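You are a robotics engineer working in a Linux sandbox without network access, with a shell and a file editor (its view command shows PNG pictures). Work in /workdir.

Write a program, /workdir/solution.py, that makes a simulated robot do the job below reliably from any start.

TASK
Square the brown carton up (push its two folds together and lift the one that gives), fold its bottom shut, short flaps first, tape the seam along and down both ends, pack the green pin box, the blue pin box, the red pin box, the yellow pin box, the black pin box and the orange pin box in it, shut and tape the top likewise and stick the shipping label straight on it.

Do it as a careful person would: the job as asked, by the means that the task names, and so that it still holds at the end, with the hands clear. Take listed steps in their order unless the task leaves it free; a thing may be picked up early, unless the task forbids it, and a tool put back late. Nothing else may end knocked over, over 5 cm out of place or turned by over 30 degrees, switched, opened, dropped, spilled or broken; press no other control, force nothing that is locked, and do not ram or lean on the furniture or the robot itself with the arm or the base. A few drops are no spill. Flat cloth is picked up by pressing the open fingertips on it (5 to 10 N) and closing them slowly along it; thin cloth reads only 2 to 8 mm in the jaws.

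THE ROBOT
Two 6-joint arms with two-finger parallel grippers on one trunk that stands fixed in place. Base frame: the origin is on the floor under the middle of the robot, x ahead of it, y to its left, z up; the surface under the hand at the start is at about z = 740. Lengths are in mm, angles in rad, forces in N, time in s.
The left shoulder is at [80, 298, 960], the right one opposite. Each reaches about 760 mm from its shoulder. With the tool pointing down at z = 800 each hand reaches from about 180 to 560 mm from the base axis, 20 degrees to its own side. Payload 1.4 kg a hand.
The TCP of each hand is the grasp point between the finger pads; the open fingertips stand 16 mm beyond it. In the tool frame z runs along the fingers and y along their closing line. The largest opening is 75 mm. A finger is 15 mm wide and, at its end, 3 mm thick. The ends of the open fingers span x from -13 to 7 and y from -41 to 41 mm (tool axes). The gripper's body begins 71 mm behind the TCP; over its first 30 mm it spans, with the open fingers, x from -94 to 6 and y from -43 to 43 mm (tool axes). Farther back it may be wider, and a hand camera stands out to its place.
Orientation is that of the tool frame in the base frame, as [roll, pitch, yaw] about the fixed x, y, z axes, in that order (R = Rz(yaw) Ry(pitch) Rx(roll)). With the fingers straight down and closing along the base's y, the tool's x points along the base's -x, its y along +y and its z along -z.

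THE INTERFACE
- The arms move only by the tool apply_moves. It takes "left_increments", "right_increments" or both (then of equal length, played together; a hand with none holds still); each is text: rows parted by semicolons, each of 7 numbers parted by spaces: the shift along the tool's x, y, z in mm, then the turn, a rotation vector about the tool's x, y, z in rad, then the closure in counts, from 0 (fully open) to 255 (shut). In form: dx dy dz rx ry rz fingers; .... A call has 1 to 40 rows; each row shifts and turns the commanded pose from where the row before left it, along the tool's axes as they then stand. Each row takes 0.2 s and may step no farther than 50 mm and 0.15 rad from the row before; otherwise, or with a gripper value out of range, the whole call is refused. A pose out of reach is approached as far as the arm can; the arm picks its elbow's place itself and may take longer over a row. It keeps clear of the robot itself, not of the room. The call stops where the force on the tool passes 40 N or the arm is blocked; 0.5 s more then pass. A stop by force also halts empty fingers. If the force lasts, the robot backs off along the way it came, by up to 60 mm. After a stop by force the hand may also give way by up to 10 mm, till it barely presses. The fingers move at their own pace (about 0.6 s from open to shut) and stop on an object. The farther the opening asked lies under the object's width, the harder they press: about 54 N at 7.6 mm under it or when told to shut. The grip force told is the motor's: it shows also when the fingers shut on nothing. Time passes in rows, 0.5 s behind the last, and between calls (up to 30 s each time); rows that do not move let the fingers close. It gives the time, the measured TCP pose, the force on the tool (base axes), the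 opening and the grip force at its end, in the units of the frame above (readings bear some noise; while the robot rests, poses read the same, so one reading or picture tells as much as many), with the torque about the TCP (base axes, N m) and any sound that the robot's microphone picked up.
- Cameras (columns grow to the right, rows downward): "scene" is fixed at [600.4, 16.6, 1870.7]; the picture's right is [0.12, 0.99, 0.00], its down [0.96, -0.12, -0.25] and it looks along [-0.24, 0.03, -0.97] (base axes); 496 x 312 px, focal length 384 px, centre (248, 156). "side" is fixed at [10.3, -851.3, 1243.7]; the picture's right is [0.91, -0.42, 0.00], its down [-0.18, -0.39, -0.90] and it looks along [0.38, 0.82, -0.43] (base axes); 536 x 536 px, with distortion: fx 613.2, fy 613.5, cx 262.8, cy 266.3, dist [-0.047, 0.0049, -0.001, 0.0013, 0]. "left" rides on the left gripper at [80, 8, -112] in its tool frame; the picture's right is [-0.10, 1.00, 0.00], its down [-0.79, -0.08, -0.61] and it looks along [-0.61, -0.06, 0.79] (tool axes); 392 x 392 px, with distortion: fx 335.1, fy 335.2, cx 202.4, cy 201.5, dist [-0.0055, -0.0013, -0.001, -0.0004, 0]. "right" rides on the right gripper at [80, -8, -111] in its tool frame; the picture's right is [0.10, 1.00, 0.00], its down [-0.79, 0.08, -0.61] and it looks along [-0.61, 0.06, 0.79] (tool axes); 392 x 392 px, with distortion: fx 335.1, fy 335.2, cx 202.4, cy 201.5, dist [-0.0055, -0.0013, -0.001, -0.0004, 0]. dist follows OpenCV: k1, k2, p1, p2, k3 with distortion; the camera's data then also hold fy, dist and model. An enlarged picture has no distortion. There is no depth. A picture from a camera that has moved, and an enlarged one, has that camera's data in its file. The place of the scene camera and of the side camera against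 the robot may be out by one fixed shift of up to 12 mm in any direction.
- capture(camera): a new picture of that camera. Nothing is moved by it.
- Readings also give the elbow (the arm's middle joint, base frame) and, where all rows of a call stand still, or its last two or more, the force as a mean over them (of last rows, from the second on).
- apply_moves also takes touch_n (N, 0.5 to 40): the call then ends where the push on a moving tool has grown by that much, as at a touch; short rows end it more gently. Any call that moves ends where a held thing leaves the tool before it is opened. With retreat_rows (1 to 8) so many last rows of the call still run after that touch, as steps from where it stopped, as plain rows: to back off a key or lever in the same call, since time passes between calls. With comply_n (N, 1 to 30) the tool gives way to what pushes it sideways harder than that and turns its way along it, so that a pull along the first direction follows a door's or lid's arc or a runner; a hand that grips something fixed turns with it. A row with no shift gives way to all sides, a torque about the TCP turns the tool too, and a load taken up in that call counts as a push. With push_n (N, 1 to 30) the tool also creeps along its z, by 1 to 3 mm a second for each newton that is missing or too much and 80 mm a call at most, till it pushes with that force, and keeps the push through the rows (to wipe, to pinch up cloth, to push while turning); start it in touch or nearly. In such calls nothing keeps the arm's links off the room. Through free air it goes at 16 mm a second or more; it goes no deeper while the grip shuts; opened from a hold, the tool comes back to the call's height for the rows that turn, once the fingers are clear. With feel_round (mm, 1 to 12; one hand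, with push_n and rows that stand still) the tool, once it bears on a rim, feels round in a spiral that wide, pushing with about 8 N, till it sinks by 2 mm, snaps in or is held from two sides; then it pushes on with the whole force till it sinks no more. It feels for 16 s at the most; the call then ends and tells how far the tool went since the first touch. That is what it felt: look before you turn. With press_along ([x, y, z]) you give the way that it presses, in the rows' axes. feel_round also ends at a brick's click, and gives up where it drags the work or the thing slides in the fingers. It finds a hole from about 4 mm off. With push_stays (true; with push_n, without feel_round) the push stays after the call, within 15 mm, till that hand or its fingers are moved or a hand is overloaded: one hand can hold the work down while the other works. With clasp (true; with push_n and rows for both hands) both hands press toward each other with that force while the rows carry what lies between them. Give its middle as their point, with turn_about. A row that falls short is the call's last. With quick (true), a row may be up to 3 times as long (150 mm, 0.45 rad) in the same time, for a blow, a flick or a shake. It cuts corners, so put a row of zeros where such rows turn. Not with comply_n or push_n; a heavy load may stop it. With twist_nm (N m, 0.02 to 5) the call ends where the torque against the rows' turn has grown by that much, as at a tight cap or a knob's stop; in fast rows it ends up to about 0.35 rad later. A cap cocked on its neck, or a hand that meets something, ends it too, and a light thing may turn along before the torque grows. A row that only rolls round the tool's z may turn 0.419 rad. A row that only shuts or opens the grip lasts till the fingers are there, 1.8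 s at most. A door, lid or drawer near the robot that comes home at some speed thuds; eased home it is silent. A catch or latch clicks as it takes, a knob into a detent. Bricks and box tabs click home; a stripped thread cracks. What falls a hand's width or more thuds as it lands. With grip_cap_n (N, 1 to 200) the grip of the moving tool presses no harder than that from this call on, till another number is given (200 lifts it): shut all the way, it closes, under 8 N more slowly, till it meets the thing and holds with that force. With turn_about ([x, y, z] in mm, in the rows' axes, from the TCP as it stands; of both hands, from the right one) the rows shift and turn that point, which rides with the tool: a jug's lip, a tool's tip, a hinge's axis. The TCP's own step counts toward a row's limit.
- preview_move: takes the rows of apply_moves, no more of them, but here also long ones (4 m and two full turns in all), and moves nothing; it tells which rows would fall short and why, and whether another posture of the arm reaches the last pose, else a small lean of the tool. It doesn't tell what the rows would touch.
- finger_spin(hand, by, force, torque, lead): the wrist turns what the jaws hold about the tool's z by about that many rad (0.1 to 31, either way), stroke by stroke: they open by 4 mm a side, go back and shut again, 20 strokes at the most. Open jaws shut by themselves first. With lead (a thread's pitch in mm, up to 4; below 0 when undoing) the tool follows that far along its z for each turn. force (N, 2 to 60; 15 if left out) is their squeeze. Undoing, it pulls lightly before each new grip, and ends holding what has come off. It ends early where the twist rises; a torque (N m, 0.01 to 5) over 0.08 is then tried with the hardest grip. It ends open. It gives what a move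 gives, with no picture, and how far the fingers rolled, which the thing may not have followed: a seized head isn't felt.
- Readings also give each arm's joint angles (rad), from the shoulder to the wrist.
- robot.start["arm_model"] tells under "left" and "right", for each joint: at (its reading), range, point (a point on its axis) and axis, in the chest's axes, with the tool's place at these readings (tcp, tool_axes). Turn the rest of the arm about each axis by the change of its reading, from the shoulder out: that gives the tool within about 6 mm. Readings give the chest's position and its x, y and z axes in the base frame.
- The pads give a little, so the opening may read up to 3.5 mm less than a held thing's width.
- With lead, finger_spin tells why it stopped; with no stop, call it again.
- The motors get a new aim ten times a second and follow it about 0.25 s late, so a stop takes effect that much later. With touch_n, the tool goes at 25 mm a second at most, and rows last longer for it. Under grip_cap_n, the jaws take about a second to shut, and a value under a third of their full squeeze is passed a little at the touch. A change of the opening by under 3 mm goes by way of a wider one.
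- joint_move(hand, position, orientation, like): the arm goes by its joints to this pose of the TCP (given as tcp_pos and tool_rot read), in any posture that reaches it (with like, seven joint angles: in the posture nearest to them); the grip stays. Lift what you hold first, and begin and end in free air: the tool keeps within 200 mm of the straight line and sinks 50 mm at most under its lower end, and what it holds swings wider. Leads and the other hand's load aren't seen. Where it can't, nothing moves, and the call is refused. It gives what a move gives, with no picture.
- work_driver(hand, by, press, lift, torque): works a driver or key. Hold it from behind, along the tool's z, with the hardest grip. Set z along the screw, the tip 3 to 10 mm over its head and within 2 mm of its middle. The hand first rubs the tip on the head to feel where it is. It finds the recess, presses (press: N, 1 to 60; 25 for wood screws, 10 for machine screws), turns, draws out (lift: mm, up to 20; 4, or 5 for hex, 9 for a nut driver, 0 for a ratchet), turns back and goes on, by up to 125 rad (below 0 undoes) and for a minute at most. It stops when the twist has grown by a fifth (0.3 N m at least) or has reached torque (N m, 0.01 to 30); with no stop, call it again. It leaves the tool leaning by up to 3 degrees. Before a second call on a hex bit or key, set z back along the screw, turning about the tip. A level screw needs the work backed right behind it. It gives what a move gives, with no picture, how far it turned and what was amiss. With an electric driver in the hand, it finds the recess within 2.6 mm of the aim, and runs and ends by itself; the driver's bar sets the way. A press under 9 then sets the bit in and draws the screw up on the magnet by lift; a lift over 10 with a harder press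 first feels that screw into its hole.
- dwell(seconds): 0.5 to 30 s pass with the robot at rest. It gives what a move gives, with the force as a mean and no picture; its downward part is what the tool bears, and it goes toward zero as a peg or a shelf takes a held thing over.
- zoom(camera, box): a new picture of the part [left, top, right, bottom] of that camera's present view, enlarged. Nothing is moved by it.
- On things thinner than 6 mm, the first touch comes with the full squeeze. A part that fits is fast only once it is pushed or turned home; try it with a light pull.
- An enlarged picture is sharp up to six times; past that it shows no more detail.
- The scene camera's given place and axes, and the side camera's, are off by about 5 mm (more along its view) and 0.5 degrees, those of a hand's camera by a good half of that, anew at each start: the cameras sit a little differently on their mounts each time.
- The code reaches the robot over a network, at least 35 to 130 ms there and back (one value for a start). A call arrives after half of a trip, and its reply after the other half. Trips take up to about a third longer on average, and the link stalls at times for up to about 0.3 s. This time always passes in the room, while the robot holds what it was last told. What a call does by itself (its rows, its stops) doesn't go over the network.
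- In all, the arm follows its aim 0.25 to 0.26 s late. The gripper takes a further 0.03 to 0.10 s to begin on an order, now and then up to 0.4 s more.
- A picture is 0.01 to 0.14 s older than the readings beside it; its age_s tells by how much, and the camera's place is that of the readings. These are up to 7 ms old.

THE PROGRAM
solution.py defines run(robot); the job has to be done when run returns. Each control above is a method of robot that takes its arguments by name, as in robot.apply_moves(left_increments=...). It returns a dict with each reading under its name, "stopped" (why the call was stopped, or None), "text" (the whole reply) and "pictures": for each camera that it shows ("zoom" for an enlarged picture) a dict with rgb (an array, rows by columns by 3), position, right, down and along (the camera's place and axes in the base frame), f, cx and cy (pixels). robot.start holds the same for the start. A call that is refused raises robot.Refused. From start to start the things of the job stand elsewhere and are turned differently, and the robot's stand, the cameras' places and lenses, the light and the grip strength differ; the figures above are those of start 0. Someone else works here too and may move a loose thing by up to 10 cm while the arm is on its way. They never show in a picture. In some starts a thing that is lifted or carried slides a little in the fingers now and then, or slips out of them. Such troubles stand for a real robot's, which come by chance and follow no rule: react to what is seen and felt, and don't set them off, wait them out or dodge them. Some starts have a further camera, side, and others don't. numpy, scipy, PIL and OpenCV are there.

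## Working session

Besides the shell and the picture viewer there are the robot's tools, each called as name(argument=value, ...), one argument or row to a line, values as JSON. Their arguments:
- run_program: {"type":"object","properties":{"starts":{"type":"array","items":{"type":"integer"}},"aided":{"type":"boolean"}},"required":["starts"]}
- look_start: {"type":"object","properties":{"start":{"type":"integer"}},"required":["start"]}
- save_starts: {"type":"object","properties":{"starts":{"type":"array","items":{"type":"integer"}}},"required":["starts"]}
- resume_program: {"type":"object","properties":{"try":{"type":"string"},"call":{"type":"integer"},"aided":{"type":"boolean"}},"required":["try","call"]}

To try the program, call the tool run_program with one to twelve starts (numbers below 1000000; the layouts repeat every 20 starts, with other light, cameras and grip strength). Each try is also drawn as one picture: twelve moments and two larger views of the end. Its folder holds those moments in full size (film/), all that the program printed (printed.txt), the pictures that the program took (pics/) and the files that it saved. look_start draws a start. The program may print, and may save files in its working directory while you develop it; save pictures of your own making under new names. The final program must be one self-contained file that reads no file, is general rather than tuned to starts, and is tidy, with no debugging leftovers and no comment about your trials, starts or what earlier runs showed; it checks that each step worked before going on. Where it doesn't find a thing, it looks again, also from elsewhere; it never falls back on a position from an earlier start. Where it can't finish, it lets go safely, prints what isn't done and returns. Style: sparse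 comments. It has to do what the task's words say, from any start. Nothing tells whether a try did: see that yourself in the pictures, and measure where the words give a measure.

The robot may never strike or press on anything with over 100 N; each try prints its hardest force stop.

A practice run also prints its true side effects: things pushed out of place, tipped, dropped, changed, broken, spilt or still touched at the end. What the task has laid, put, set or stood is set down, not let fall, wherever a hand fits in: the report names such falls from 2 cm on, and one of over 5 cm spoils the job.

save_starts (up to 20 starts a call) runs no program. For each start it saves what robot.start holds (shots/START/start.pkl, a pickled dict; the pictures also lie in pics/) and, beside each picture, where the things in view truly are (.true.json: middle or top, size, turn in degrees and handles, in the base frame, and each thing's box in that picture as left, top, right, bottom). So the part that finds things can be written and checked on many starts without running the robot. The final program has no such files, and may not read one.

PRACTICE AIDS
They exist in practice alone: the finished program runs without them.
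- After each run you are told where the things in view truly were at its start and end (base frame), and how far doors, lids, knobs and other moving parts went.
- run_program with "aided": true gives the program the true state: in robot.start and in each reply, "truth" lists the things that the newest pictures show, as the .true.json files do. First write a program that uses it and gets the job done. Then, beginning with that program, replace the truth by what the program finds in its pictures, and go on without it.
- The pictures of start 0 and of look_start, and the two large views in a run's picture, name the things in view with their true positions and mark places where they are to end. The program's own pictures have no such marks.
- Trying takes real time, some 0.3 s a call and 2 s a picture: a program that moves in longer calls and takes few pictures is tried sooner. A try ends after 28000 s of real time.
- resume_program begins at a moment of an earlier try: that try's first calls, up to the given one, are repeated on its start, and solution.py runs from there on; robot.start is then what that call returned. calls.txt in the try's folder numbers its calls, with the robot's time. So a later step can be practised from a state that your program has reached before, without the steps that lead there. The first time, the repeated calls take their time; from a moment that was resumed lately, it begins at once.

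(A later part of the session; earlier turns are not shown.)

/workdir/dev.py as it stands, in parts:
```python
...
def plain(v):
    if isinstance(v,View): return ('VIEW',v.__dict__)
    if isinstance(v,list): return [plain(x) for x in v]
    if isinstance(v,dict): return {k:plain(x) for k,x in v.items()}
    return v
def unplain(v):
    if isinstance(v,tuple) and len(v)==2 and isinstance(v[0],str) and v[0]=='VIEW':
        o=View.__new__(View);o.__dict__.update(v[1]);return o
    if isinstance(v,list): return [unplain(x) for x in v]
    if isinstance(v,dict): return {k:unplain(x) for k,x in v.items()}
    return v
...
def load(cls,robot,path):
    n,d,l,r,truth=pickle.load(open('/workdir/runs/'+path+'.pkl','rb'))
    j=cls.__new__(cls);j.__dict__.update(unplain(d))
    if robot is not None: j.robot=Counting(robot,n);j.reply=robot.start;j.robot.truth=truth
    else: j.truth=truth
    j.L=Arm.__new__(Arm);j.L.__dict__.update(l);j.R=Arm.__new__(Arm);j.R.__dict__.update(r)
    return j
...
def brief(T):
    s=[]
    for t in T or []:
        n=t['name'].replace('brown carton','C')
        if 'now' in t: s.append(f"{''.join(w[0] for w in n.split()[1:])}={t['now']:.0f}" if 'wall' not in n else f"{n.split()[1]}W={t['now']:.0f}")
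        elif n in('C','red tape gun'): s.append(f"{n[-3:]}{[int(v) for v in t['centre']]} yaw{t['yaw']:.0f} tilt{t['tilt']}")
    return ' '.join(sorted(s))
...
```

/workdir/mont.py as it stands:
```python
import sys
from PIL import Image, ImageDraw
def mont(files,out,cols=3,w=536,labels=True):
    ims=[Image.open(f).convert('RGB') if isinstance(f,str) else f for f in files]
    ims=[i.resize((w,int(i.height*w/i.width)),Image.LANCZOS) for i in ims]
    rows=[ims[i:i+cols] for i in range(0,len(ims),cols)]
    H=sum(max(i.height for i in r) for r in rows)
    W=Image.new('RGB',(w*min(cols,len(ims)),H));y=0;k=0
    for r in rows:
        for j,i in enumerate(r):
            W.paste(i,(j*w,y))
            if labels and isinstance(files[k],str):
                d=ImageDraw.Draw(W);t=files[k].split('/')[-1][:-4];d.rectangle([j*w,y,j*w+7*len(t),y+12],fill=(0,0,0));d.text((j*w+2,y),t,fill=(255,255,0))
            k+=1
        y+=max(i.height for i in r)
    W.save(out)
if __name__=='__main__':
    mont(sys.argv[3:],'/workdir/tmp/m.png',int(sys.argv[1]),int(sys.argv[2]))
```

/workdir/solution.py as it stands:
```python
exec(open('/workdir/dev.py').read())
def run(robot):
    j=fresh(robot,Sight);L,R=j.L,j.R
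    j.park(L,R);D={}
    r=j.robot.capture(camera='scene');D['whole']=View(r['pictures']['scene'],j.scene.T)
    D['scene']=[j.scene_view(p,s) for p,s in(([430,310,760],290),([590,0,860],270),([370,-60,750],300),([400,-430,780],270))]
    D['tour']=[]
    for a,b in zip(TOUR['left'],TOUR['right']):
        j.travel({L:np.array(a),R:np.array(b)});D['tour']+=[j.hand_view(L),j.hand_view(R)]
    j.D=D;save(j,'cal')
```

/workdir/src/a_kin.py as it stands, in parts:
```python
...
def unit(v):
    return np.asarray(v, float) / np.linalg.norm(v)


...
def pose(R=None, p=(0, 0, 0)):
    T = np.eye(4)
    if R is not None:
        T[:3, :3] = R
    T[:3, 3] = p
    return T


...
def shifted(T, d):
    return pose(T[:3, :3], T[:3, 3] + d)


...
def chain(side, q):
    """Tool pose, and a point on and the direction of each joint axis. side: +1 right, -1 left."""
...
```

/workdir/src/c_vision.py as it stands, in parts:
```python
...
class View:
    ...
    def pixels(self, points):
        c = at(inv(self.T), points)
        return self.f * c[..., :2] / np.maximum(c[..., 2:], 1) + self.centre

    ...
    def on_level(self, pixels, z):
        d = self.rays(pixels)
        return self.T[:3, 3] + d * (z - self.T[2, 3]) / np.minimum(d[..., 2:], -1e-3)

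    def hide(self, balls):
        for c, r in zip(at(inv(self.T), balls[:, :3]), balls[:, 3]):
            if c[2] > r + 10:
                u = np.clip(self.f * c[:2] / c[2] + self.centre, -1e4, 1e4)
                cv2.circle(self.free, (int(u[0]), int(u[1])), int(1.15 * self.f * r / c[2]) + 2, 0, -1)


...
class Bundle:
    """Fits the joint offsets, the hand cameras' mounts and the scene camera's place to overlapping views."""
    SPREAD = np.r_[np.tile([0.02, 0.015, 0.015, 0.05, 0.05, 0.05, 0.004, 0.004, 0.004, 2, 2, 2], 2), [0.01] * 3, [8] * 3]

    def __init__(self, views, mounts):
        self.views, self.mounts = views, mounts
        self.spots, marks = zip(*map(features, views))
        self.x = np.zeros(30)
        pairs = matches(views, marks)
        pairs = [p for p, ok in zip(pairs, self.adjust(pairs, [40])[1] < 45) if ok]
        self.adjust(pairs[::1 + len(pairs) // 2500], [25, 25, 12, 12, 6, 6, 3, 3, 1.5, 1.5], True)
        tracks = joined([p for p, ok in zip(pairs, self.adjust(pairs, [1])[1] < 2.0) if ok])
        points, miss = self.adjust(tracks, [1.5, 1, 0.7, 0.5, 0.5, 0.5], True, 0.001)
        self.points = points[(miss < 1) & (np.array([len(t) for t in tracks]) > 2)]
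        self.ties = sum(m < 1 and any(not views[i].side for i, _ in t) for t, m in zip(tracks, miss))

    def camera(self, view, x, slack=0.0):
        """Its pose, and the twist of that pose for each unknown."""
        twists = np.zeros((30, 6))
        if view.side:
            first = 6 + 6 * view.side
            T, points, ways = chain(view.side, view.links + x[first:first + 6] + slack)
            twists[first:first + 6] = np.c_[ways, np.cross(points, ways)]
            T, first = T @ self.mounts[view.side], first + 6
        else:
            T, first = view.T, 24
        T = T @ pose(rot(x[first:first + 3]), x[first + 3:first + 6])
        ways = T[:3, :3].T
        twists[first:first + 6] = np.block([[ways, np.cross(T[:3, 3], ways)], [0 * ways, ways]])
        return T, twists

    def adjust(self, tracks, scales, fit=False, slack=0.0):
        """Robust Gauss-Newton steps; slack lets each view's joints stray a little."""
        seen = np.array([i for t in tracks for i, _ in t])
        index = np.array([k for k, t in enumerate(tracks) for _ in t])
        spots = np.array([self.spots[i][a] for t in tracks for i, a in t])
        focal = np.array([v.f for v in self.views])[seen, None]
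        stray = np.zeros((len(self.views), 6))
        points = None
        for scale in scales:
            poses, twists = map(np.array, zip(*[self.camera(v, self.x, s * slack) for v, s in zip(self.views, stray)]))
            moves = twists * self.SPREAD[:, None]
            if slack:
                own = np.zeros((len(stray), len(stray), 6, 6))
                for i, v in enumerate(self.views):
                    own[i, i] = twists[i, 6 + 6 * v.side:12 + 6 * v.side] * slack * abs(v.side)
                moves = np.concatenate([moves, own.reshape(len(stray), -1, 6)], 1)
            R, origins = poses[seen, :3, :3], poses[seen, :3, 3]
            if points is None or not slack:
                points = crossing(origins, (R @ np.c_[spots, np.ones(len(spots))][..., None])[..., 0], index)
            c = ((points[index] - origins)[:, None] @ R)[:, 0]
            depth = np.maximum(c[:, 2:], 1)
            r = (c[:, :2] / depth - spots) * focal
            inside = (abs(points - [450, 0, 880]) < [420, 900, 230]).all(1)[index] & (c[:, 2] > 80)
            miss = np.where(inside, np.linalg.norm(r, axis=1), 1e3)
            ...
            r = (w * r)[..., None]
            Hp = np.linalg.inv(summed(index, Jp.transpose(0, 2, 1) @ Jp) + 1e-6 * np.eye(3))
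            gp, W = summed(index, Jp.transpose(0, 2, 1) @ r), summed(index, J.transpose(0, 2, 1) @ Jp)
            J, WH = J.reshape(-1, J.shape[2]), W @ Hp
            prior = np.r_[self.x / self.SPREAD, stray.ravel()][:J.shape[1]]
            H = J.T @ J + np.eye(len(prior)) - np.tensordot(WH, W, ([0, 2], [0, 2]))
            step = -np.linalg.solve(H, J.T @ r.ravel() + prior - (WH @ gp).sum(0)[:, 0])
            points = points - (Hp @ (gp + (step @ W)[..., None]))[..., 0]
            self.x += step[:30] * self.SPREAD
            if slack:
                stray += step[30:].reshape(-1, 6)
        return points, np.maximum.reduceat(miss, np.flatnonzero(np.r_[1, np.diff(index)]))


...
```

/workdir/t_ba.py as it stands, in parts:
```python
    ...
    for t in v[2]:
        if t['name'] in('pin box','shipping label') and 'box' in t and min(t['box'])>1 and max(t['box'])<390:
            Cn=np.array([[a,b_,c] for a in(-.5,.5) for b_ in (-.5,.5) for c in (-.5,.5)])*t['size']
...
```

```bash
cd /workdir && python3 - <<'E'
p='src/c_vision.py';s=open(p).read()
s=s.replace('''    """Fits the joint offsets, the hand cameras' mounts and the scene camera's place to overlapping views."""
    SPREAD = np.r_[np.tile([0.02, 0.015, 0.015, 0.05, 0.05, 0.05, 0.004, 0.004, 0.004, 2, 2, 2], 2), [0.01] * 3, [8] * 3]

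    def __init__(self, views, mounts):
        self.views, self.mounts = views, mounts
        self.spots, marks = zip(*map(features, views))
        self.x = np.zeros(30)
''','''    """Fits each arm's joint offsets, camera mount and base shift, and the scene camera's place, to the views."""
    SPREAD = np.r_[np.tile(np.repeat([0.01, 0.05, 0.004, 2, 3], 3), 2), [0.01] * 3, [8] * 3]

    def __init__(self, views, arms):
        self.views, self.arms = views, {arm.side: arm for arm in arms}
        self.spots, marks = zip(*map(features, views))
        self.x = np.zeros(36)
''')
a=s.index('    def camera(self, view, x');b=s.index('    def adjust(')
s=s[:a]+'''    def shift(self, side):
        """The readings are nearly true at the pose in which the arm started."""
        x, home = self.x[15 * (side > 0):], self.arms[side].home
        T, points, ways = chain(side, home + x[:6])
        return x[12:15] + fk(side, home)[:3, 3] - T[:3, 3], -np.cross(ways, T[:3, 3] - points)

    def camera(self, view, slack=0.0):
        """Its pose, and the twist of that pose for each unknown."""
        x, twists = self.x, np.zeros((36, 6))
        if view.side:
            first = 15 * (view.side > 0)
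            T, points, ways = chain(view.side, view.links + x[first:first + 6] + slack)
            shift, change = self.shift(view.side)
            twists[first:first + 6] = np.c_[ways, np.cross(points + shift, ways) + change]
            twists[first + 12:first + 15, 3:] = np.eye(3)
            own = np.c_[ways, np.cross(points + shift, ways)]
            T, first = shifted(T, shift) @ self.arms[view.side].nominal_mount, first + 6
        else:
            T, first, own = view.T, 30, np.zeros((6, 6))
        T = T @ pose(rot(x[first:first + 3]), x[first + 3:first + 6])
        ways = T[:3, :3].T
        twists[first:first + 6] = np.block([[ways, np.cross(T[:3, 3], ways)], [0 * ways, ways]])
        return T, twists, own

'''+s[b:]
s=s.replace('''            poses, twists = map(np.array, zip(*[self.camera(v, self.x, s * slack) for v, s in zip(self.views, stray)]))
''','''            poses, twists, joints = map(np.array, zip(*[self.camera(v, s * slack) for v, s in zip(self.views, stray)]))
''')
s=s.replace('''                own = np.zeros((len(stray), len(stray), 6, 6))
                for i, v in enumerate(self.views):
                    own[i, i] = twists[i, 6 + 6 * v.side:12 + 6 * v.side] * slack * abs(v.side)
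''','''                own = np.eye(len(stray))[:, :, None, None] * joints * slack
''')
s=s.replace('step[:30]','step[:36]').replace('step[30:]','step[36:]')
open(p,'w').write(s)
E
cat > t_cal.py <<'E'
exec(open('dev.py').read())
import json
np.set_printoptions(precision=1)
for k in map(int,sys.argv[1:]):
    j=load(Sight,None,f"{'038' if k in(0,9) else '039'}_start{k}/ck_cal");V=j.D['scene']+j.D['tour']
    s=pickle.load(open(f'shots/{k}/start.pkl','rb'))
    for a in(j.L,j.R): a.home=Arm(a.name,s).q;a.shift=np.zeros(3)
    for v in V:
        if v.side: v.free[340:]=0
    t=time.time();b=Bundle(V,(j.L,j.R));P=b.points
    def err(t):
        c=np.array(list(itertools.product((-.5,.5),repeat=3)))*t['size']@rz(rad(t['yaw'])).T+t['centre'];u=j.scene.pixels(c)+.5;B=np.reshape(t['box'],(2,2))
        return (j.scene.on_level(B.mean(0),755)-j.scene.on_level((u.min(0)+u.max(0))/2,755))[:2] if abs(u.max(0)-u.min(0)-B[1]+B[0]).max()<3 else [np.nan]*2
    j.scene.T=b.camera(j.scene)[0];TT=[t for t in json.load(open(f'shots/{k}/pics/000_scene.true.json'))['things'] if 'box' in t]
    top=(abs(P[:,2]-770)<12)&(P[:,1]>100)&(P[:,0]<500)
    print(k,'t%.1f'%(time.time()-t),len(P),b.ties,deg(b.x[:6]),b.x[12:15],deg(b.x[15:21]),b.x[27:30],'sc',deg(b.x[30:33]),b.x[33:],'top',np.median(P[top,2]).round(1),top.sum(),'err',np.nanmean([err(t) for t in TT if t['name']=='pin box'],0))
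    for v in V: v.T=b.camera(v)[0]
    pickle.dump((plain(V),P,j.truth),open(f'tmp/cal{k}.pkl','wb'))
E
python3 t_cal.py 0 9 1 3 4 5 6 10 12 15 17 18 2>&1 | grep -v -i warn
```

```text
0 t2.2 325 40 [ 0.5  0.4 -0.5  0.8  2.5  1.6] [-0.8  0.6  1.1] [ 0.2  0.5 -0.3  0.5 -0.5 -1.7] [-0.9 -1.2 -0.9] sc [ 0.3  0.1 -0.1] [ 5.7 10.9 -1.1] top 771.4 10 err [-3.3  1.2]
9 t1.2 110 161 [ 0.2  0.8 -0.   6.1  0.8  0.4] [-1.4 -2.7  1.7] [-0.2  0.8  0.1  0.  -0.9  3.9] [-1.3  3.1 -1.4] sc [-0.6  0.3  0.1] [  8.7 -15.8   7.5] top 771.1 10 err [-4.2  4.1]
1 t1.2 138 27 [ 0.1  0.4  0.1  3.4 -0.1 -1.6] [-0.2  1.8  1.4] [-0.1  0.6 -0.2  2.6  0.2  0.6] [ 0.1 -1.8 -1.8] sc [ 0.4  0.4 -0.2] [-0.4 -0.1 -2.3] top 772.6 5 err [-3.6  4.8]
3 t1.5 227 47 [-0.1  0.9  0.4  0.9 -0.3  2.6] [-1.9  2.9  2. ] [-0.1  1.1 -0.3  2.3 -0.9  1.7] [ 0.8 -2.5 -1.8] sc [-0.3  0.9  0.2] [-8.4 -0.3  0.8] top 769.9 19 err [-6.   5.6]
4 t1.4 192 200 [ 0.   0.4  0.1  0.2 -0.5 -2.3] [-1.6  7.   1.6] [-0.4  0.3  0.2  4.8 -1.2 -1.7] [ 1.  -7.9 -1.1] sc [-0.6 -0.2  0.1] [-6.3 -3.2  4.7] top 771.3 31 err [-2.9  8.1]
5 t1.3 173 121 [-0.4  0.6  0.8  0.4 -0.9 -3.6] [-1.2  4.6  2.4] [-0.1  0.7 -0.2  3.8 -0.8 -0.7] [ 0.8 -5.2 -3.7] sc [-0.7  0.1  0.1] [-5.1 -2.4 -8.4] top 771.2 16 err [-4.5  5.9]
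6 t1.6 249 166 [-0.1  0.5 -0.2  1.9 -0.7 -0.8] [0.6 4.3 1.3] [-0.2  0.2 -0.2  1.6 -1.1 -2.9] [-1.  -3.2 -0.9] sc [-0.  -0.5  0.2] [4.2 8.  1.2] top 770.9 55 err [-2.3  2.6]
10 t1.3 152 83 [ 0.6  0.7  0.  -0.   2.5 -0.1] [ 1.3 -2.4  1. ] [ 0.7  0.7 -0.5 -1.6  1.3  1.9] [-1.8  1.4  0. ] sc [-0.5 -0.3  0.1] [ 5.8 -3.5  8.3] top 771.9 4 err [-4.3 -3.1]
12 t1.3 103 94 [-0.6  0.5 -0.2 -2.3 -2.1 -5.3] [ 0.7 -2.9 -0.3] [ 0.4  1.  -0.3 -2.4  1.4 -2.5] [-1.9  3.1 -0.1] sc [-0.6  0.4  0.5] [-2.  -9.   0.3] top 773.1 2 err [-1.6 -2.4]
15 t1.5 209 97 [-0.3  0.2 -0.3  2.  -0.3  2.5] [ 0.9 -3.   0.4] [-0.5  0.5  0.  -2.  -1.4  1.5] [-2.8  2.9  0.1] sc [ 1.  0. -0.] [12.5  5.2  2.3] top 772.6 30 err [-2.  -3.9]
17 t1.5 163 141 [ 0.2  0.5 -0.2 -3.3  1.   1.1] [-2.2  3.   1.9] [-0.2  1.  -0.2 -1.1 -0.4  0.9] [ 1.1 -2.6 -1.1] sc [-0.8  0.1  0.3] [ 6.8 -2.9  6.9] top 769.9 7 err [ 0.1 -7. ]
18 t1.7 203 226 [ 0.4  0.4  0.2  0.7 -0.  -1.4] [-1.4  0.5 -0. ] [ 0.3  0.6  0.1 -0.2  2.4 -1.7] [-0.7 -0.1 -0.7] sc [-0.9  0.   0.3] [  4.1 -15.8  -1.4] top 771.4 13 err [-4.3 -1.2]
```

```bash
cd /workdir && python3 - <<'E'
p='src/c_vision.py';s=open(p).read()
s=s.replace("np.repeat([0.01, 0.05, 0.004, 2, 3], 3)","np.repeat([0.01, 0.05, 0.004, 2, 4], 3)")
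s=s.replace('''    def hide(self, balls):''','''    def plan(self, frame, half, step=1.0):
        """The picture laid on a frame's x-y plane (rows run along x), and where it shows anything."""
        n = np.round(np.divide(half, step)).astype(int)
        B = (inv(self.T) @ frame)[:3]
        B = np.column_stack([B[:, 1] * step, B[:, 0] * step, B[:, 3] - step * (B[:, :2] @ n)])
        H = np.array([[self.f, 0, self.centre[0]], [0, self.f, self.centre[1]], [0, 0, 1]]) @ B
        size, flags = (2 * int(n[1]) + 1, 2 * int(n[0]) + 1), cv2.WARP_INVERSE_MAP
        rgb = self.rgb.astype(np.float32)
        coarser = step * self.f / max(50, (inv(self.T) @ frame)[2, 3])
        if coarser > 1.3:
            rgb = cv2.GaussianBlur(rgb, (0, 0), 0.4 * coarser)
        ahead = B[2, 0] * np.arange(size[0]) + B[2, 1] * np.arange(size[1])[:, None] + B[2, 2] > 30
        return (cv2.warpPerspective(rgb, H, size, flags=flags | cv2.INTER_CUBIC, borderMode=cv2.BORDER_REPLICATE),
                cv2.warpPerspective(self.free, H, size, flags=flags | cv2.INTER_NEAREST) * ahead)

    def hide(self, balls):''')
open(p,'w').write(s)
E
cat > t_x.py <<'E'
exec(open('dev.py').read())
from mont import mont
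ims=[]
for k in (5,10,15,17,9,6):
    V,P,T=pickle.load(open(f'tmp/cal{k}.pkl','rb'));V=unplain(V)
    out=0;w=0
    for v in V[:4]:
        im,ok=v.plan(pose(None,[440,-60,750]),(330,680),1.5);out=out+im*ok[...,None];w=w+ok[...,None]
    ims.append(Image.fromarray(np.clip(out/np.maximum(w,1),0,255).astype(np.uint8)[::-1,::-1]))
mont(ims,'tmp/m.png',2,900)
E
python3 t_x.py
```

```text
(no output)
```

View /workdir/tmp/m.png

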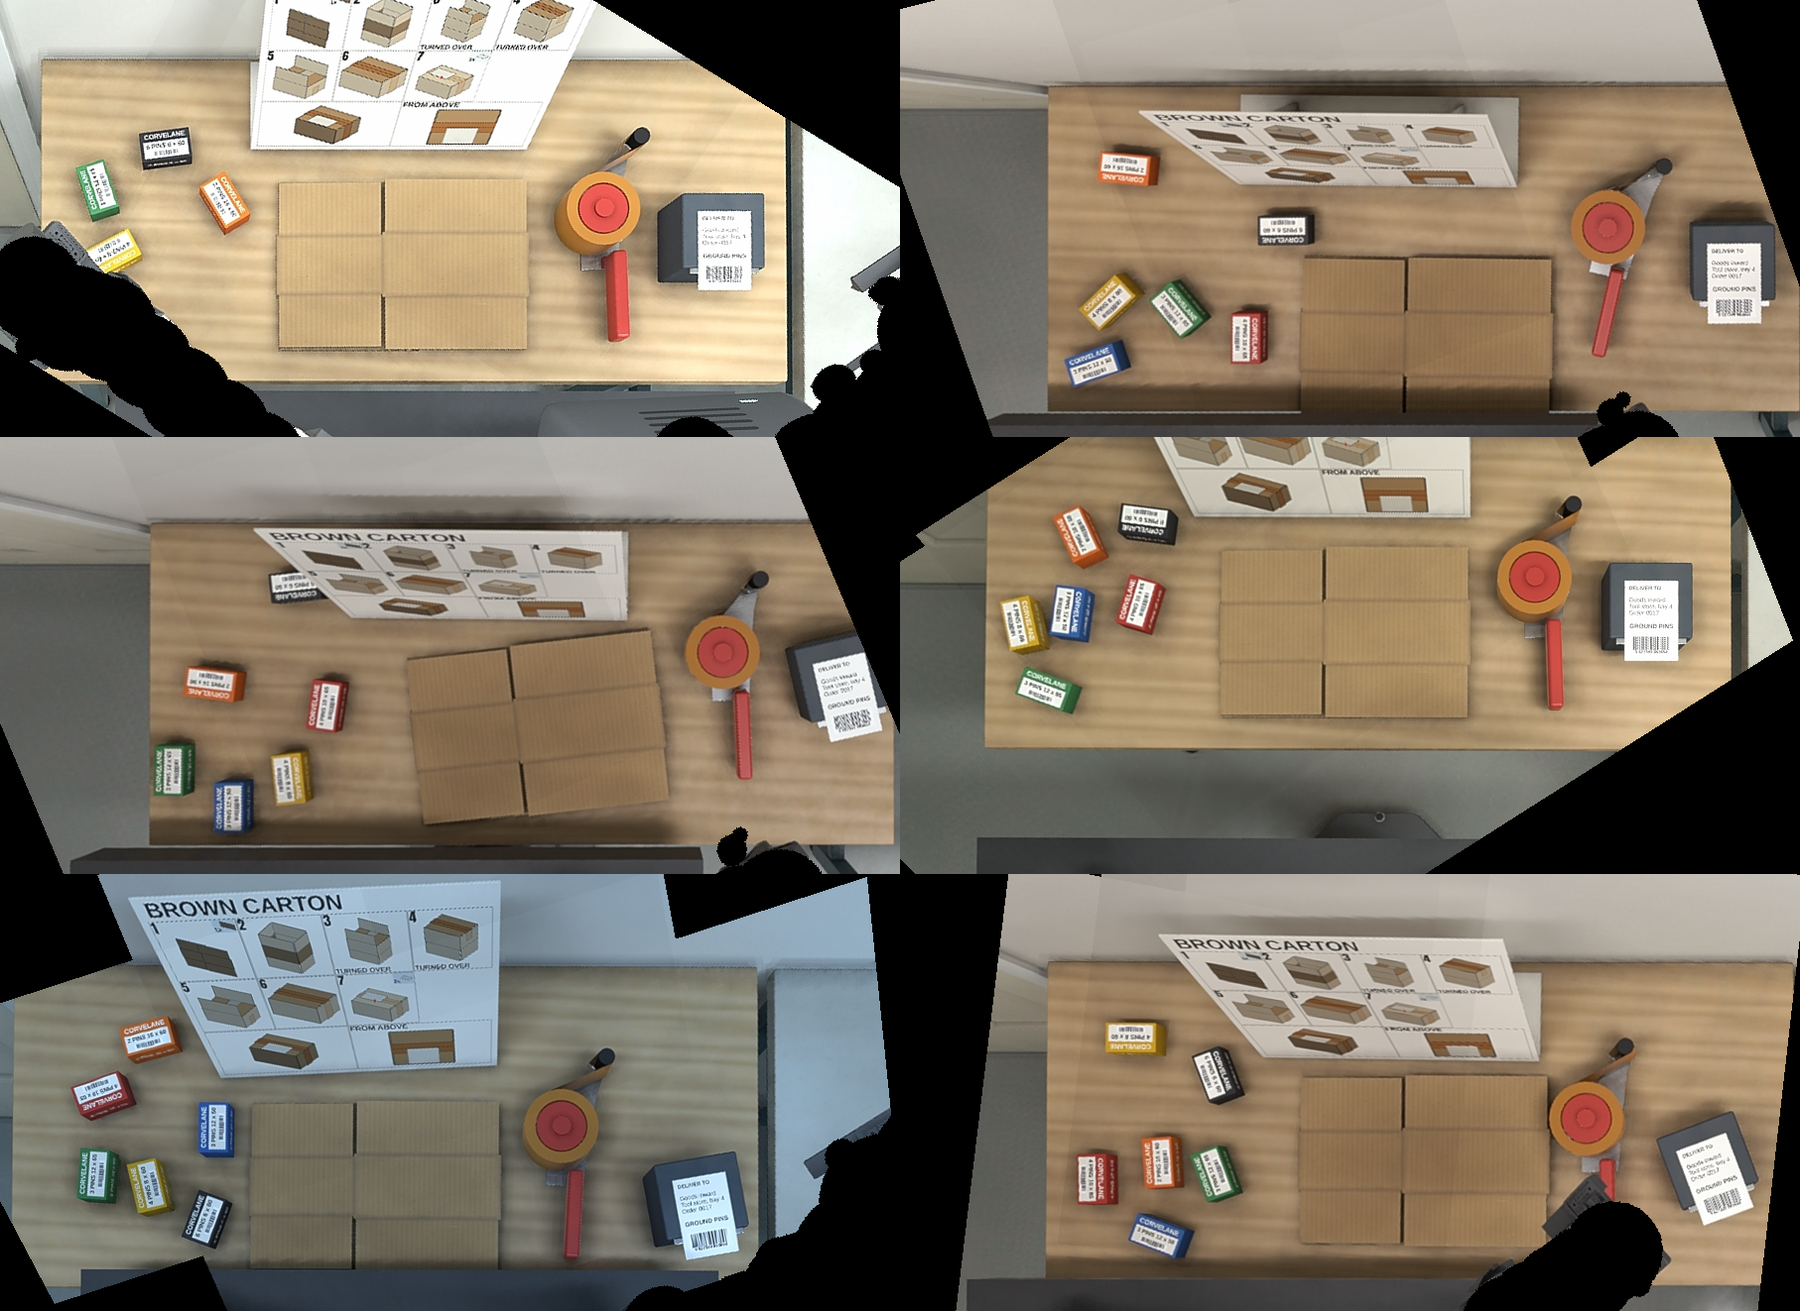

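```bash
cd /workdir && cat > t_x.py <<'E'
exec(open('dev.py').read())
from mont import mont
ims=[]
def grid(im,half,step,every):
    im=np.clip(im,0,255).astype(np.uint8).copy();n=np.round(np.divide(half,step)).astype(int)
    for a in range(-400,401,every):
        r=int(round(n[0]+a/step));c=int(round(n[1]+a/step))
        cv2.line(im,(0,r),(10,r),(0,255,0));cv2.putText(im,str(a),(11,r+4),0,.35,(0,255,0));cv2.line(im,(c,0),(c,10),(0,255,0));cv2.putText(im,str(a),(c-10,20),0,.35,(0,255,0))
    return Image.fromarray(im)
V,P,T=pickle.load(open('tmp/cal17.pkl','rb'));V=unplain(V);print([k for k in T if 'carton' not in k])
def best(F,half,step,hand=True):
    o=[(v.plan(F,half,step),(inv(v.T)@F)[2,3]/v.f/abs(unit(v.T[:3,3]-F[:3,3])[2])) for v in V];o=[x for x in o if x[0][1].mean()>.93];return min(o,key=lambda x:x[1])[0][0]
b=[t for t in T.values() if t['name']=='pin box'][1];ims.append(grid(best(pose(rz(rad(b['yaw'])),np.add(b['centre'],[0,0,16])),(55,55),.2),(55,55),.2,10))
t=T['shipping label'];ims.append(grid(best(pose(rz(rad(t['yaw'])),np.add(t['centre'],[0,0,1])),(110,110),.4),(110,110),.4,20))
t=T['red tape gun'];print(t,T.get('label feeder'),T['carton leaflet']);ims.append(grid(best(pose(rz(rad(t['yaw'])),np.add(t['centre'],[0,0,14]))@pose(None,[141.5,-50.5,0])@pose(None,[-140,40,0]),(170,100),.6),(170,100),.6,20))
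mont(ims,'tmp/m.png',3,560)
E
python3 t_x.py; cat mont.py
```

```text
['pin box[6, 7, 13]', 'pin box[8, 6, 13]', 'pin box[9, 4, 13]', 'pin box[8, 7, 13]', 'pin box[11, 4, 13]', 'pin box[10, 6, 13]', 'shipping label', 'label feeder', 'red tape gun']
import sys
from PIL import Image, ImageDraw
def mont(files,out,cols=3,w=536,labels=True):
    ims=[Image.open(f).convert('RGB') if isinstance(f,str) else f for f in files]
    ims=[i.resize((w,int(i.height*w/i.width)),Image.LANCZOS) for i in ims]
    rows=[ims[i:i+cols] for i in range(0,len(ims),cols)]
    H=sum(max(i.height for i in r) for r in rows)
    W=Image.new('RGB',(w*min(cols,len(ims)),H));y=0;k=0
    for r in rows:
        for j,i in enumerate(r):
            W.paste(i,(j*w,y))
            if labels and isinstance(files[k],str):
                d=ImageDraw.Draw(W);t=files[k].split('/')[-1][:-4];d.rectangle([j*w,y,j*w+7*len(t),y+12],fill=(0,0,0));d.text((j*w+2,y),t,fill=(255,255,0))
            k+=1
        y+=max(i.height for i in r)
    W.save(out)
if __name__=='__main__':
    mont(sys.argv[3:],'/workdir/tmp/m.png',int(sys.argv[1]),int(sys.argv[2]))Traceback (most recent call last):
  File "/workdir/t_x.py", line 15, in <module>
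    t=T['red tape gun'];print(t,T.get('label feeder'),T['carton leaflet']);ims.append(grid(best(pose(rz(rad(t['yaw'])),np.add(t['centre'],[0,0,14]))@pose(None,[141.5,-50.5,0])@pose(None,[-140,40,0]),(170,100),.6),(170,100),.6,20))
                                                      ~^^^^^^^^^^^^^^^^^^
KeyError: 'carton leaflet'
```

View /workdir/tmp/m.png

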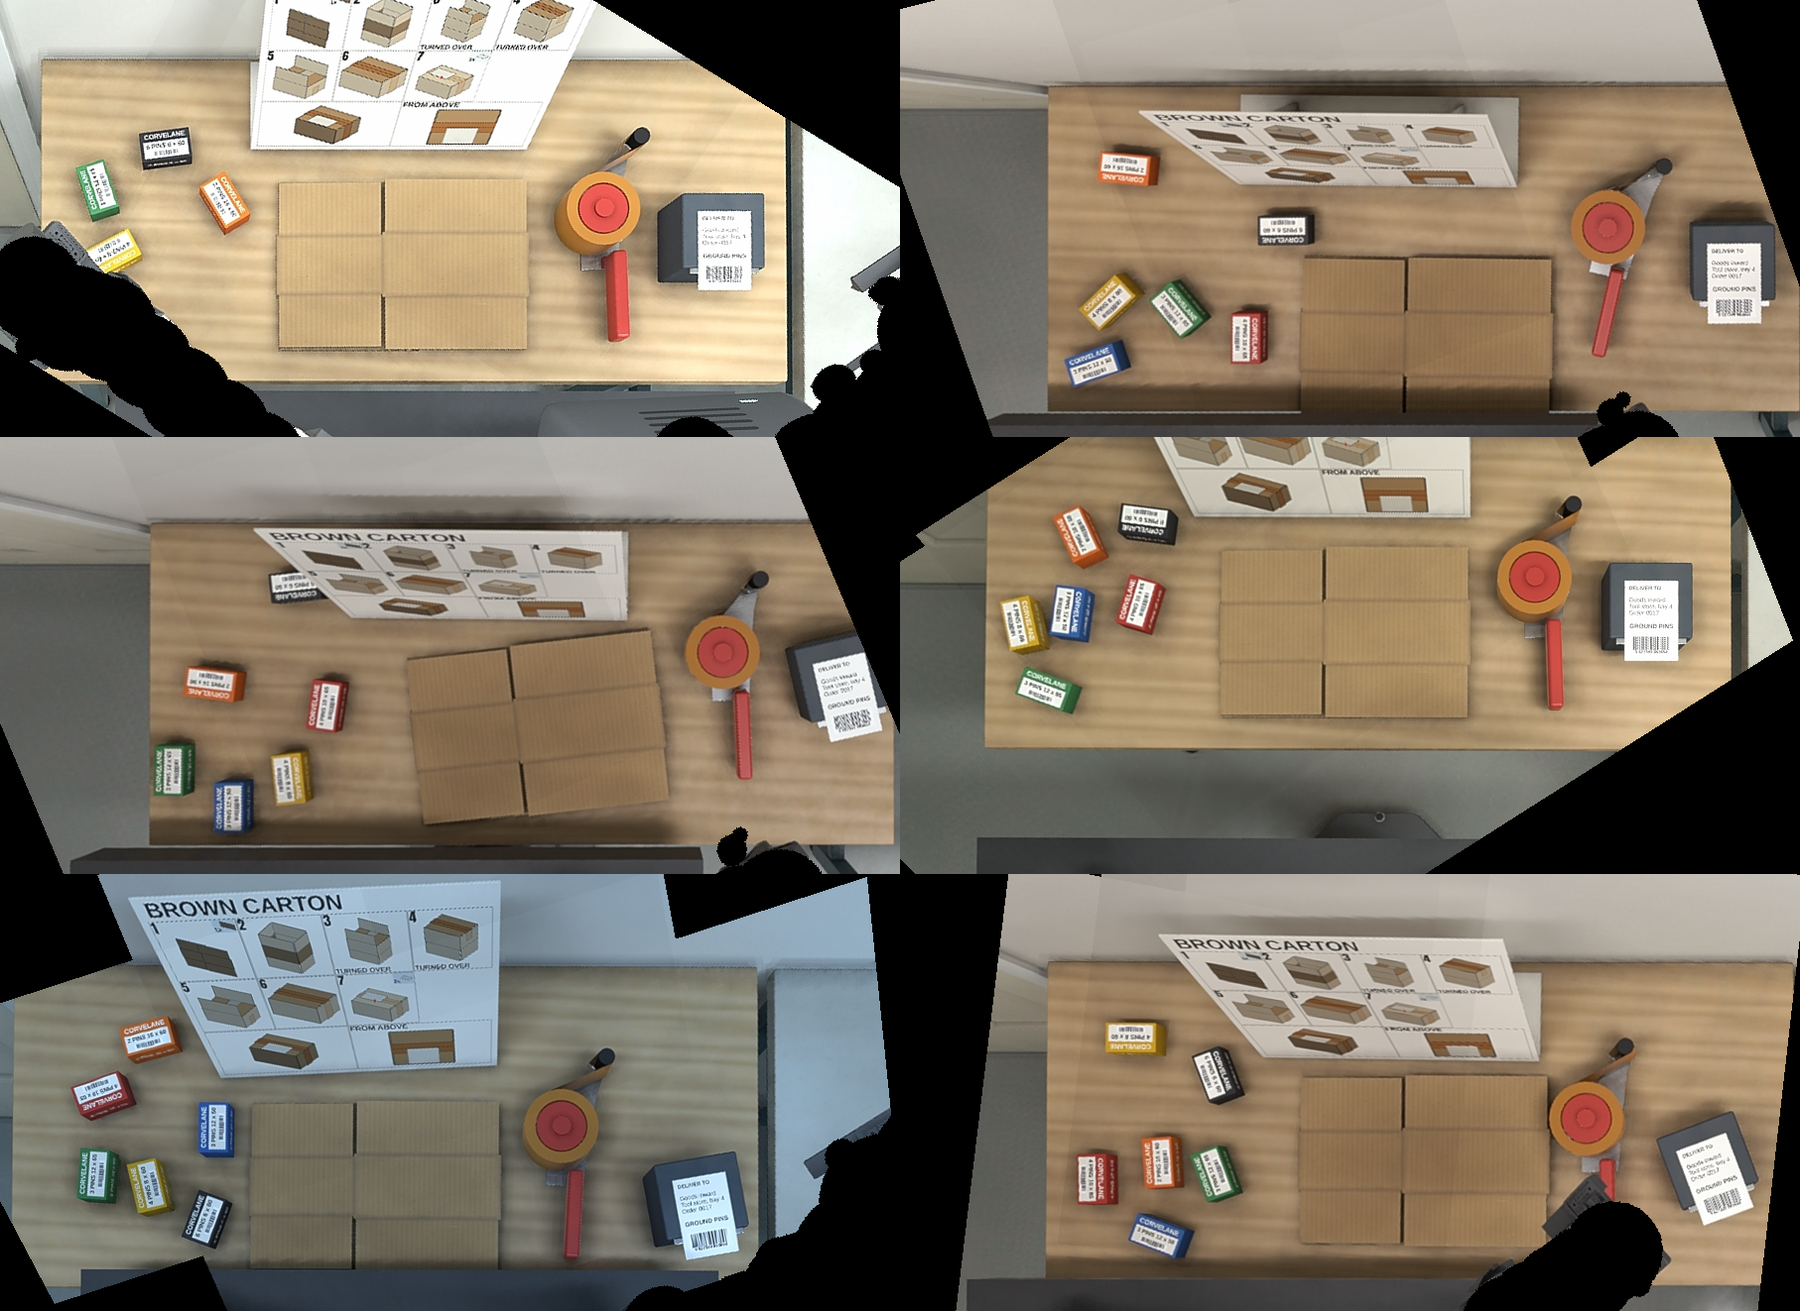

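```bash
cd /workdir && rm -f tmp/m.png && sed -i "s/,T\['carton leaflet'\])/)/" t_x.py && python3 t_x.py; cat show.sh
```

```text
['pin box[6, 7, 13]', 'pin box[8, 6, 13]', 'pin box[9, 4, 13]', 'pin box[8, 7, 13]', 'pin box[11, 4, 13]', 'pin box[10, 6, 13]', 'shipping label', 'label feeder', 'red tape gun']
{'name': 'red tape gun', 'centre': [509.0, -341.0, 769.0], 'size': [307.0, 125.0, 58.0], 'yaw': 2.0, 'tilt': 0, 'foot_top_z': [740.0, 798.0], 'handles': [[416.0, -361.0, 769.0]]} {'name': 'label feeder', 'centre': [501.0, -495.0, 777.0], 'size': [120.0, 118.0, 75.0], 'yaw': -90.0, 'tilt': 0, 'foot_top_z': [740.0, 815.0]}
#!/bin/bash
# show.sh COLS WIDTH : log + montage of the newest run's s*.png
d=$(ls -d /workdir/runs/*/ | tail -1); cd $d; echo $d; cut -c1-${3:-260} log.txt; ls s[0-9]*.png >/dev/null 2>&1 && python3 /workdir/mont.py $1 $2 s[0-9]*.png; date +%T
```

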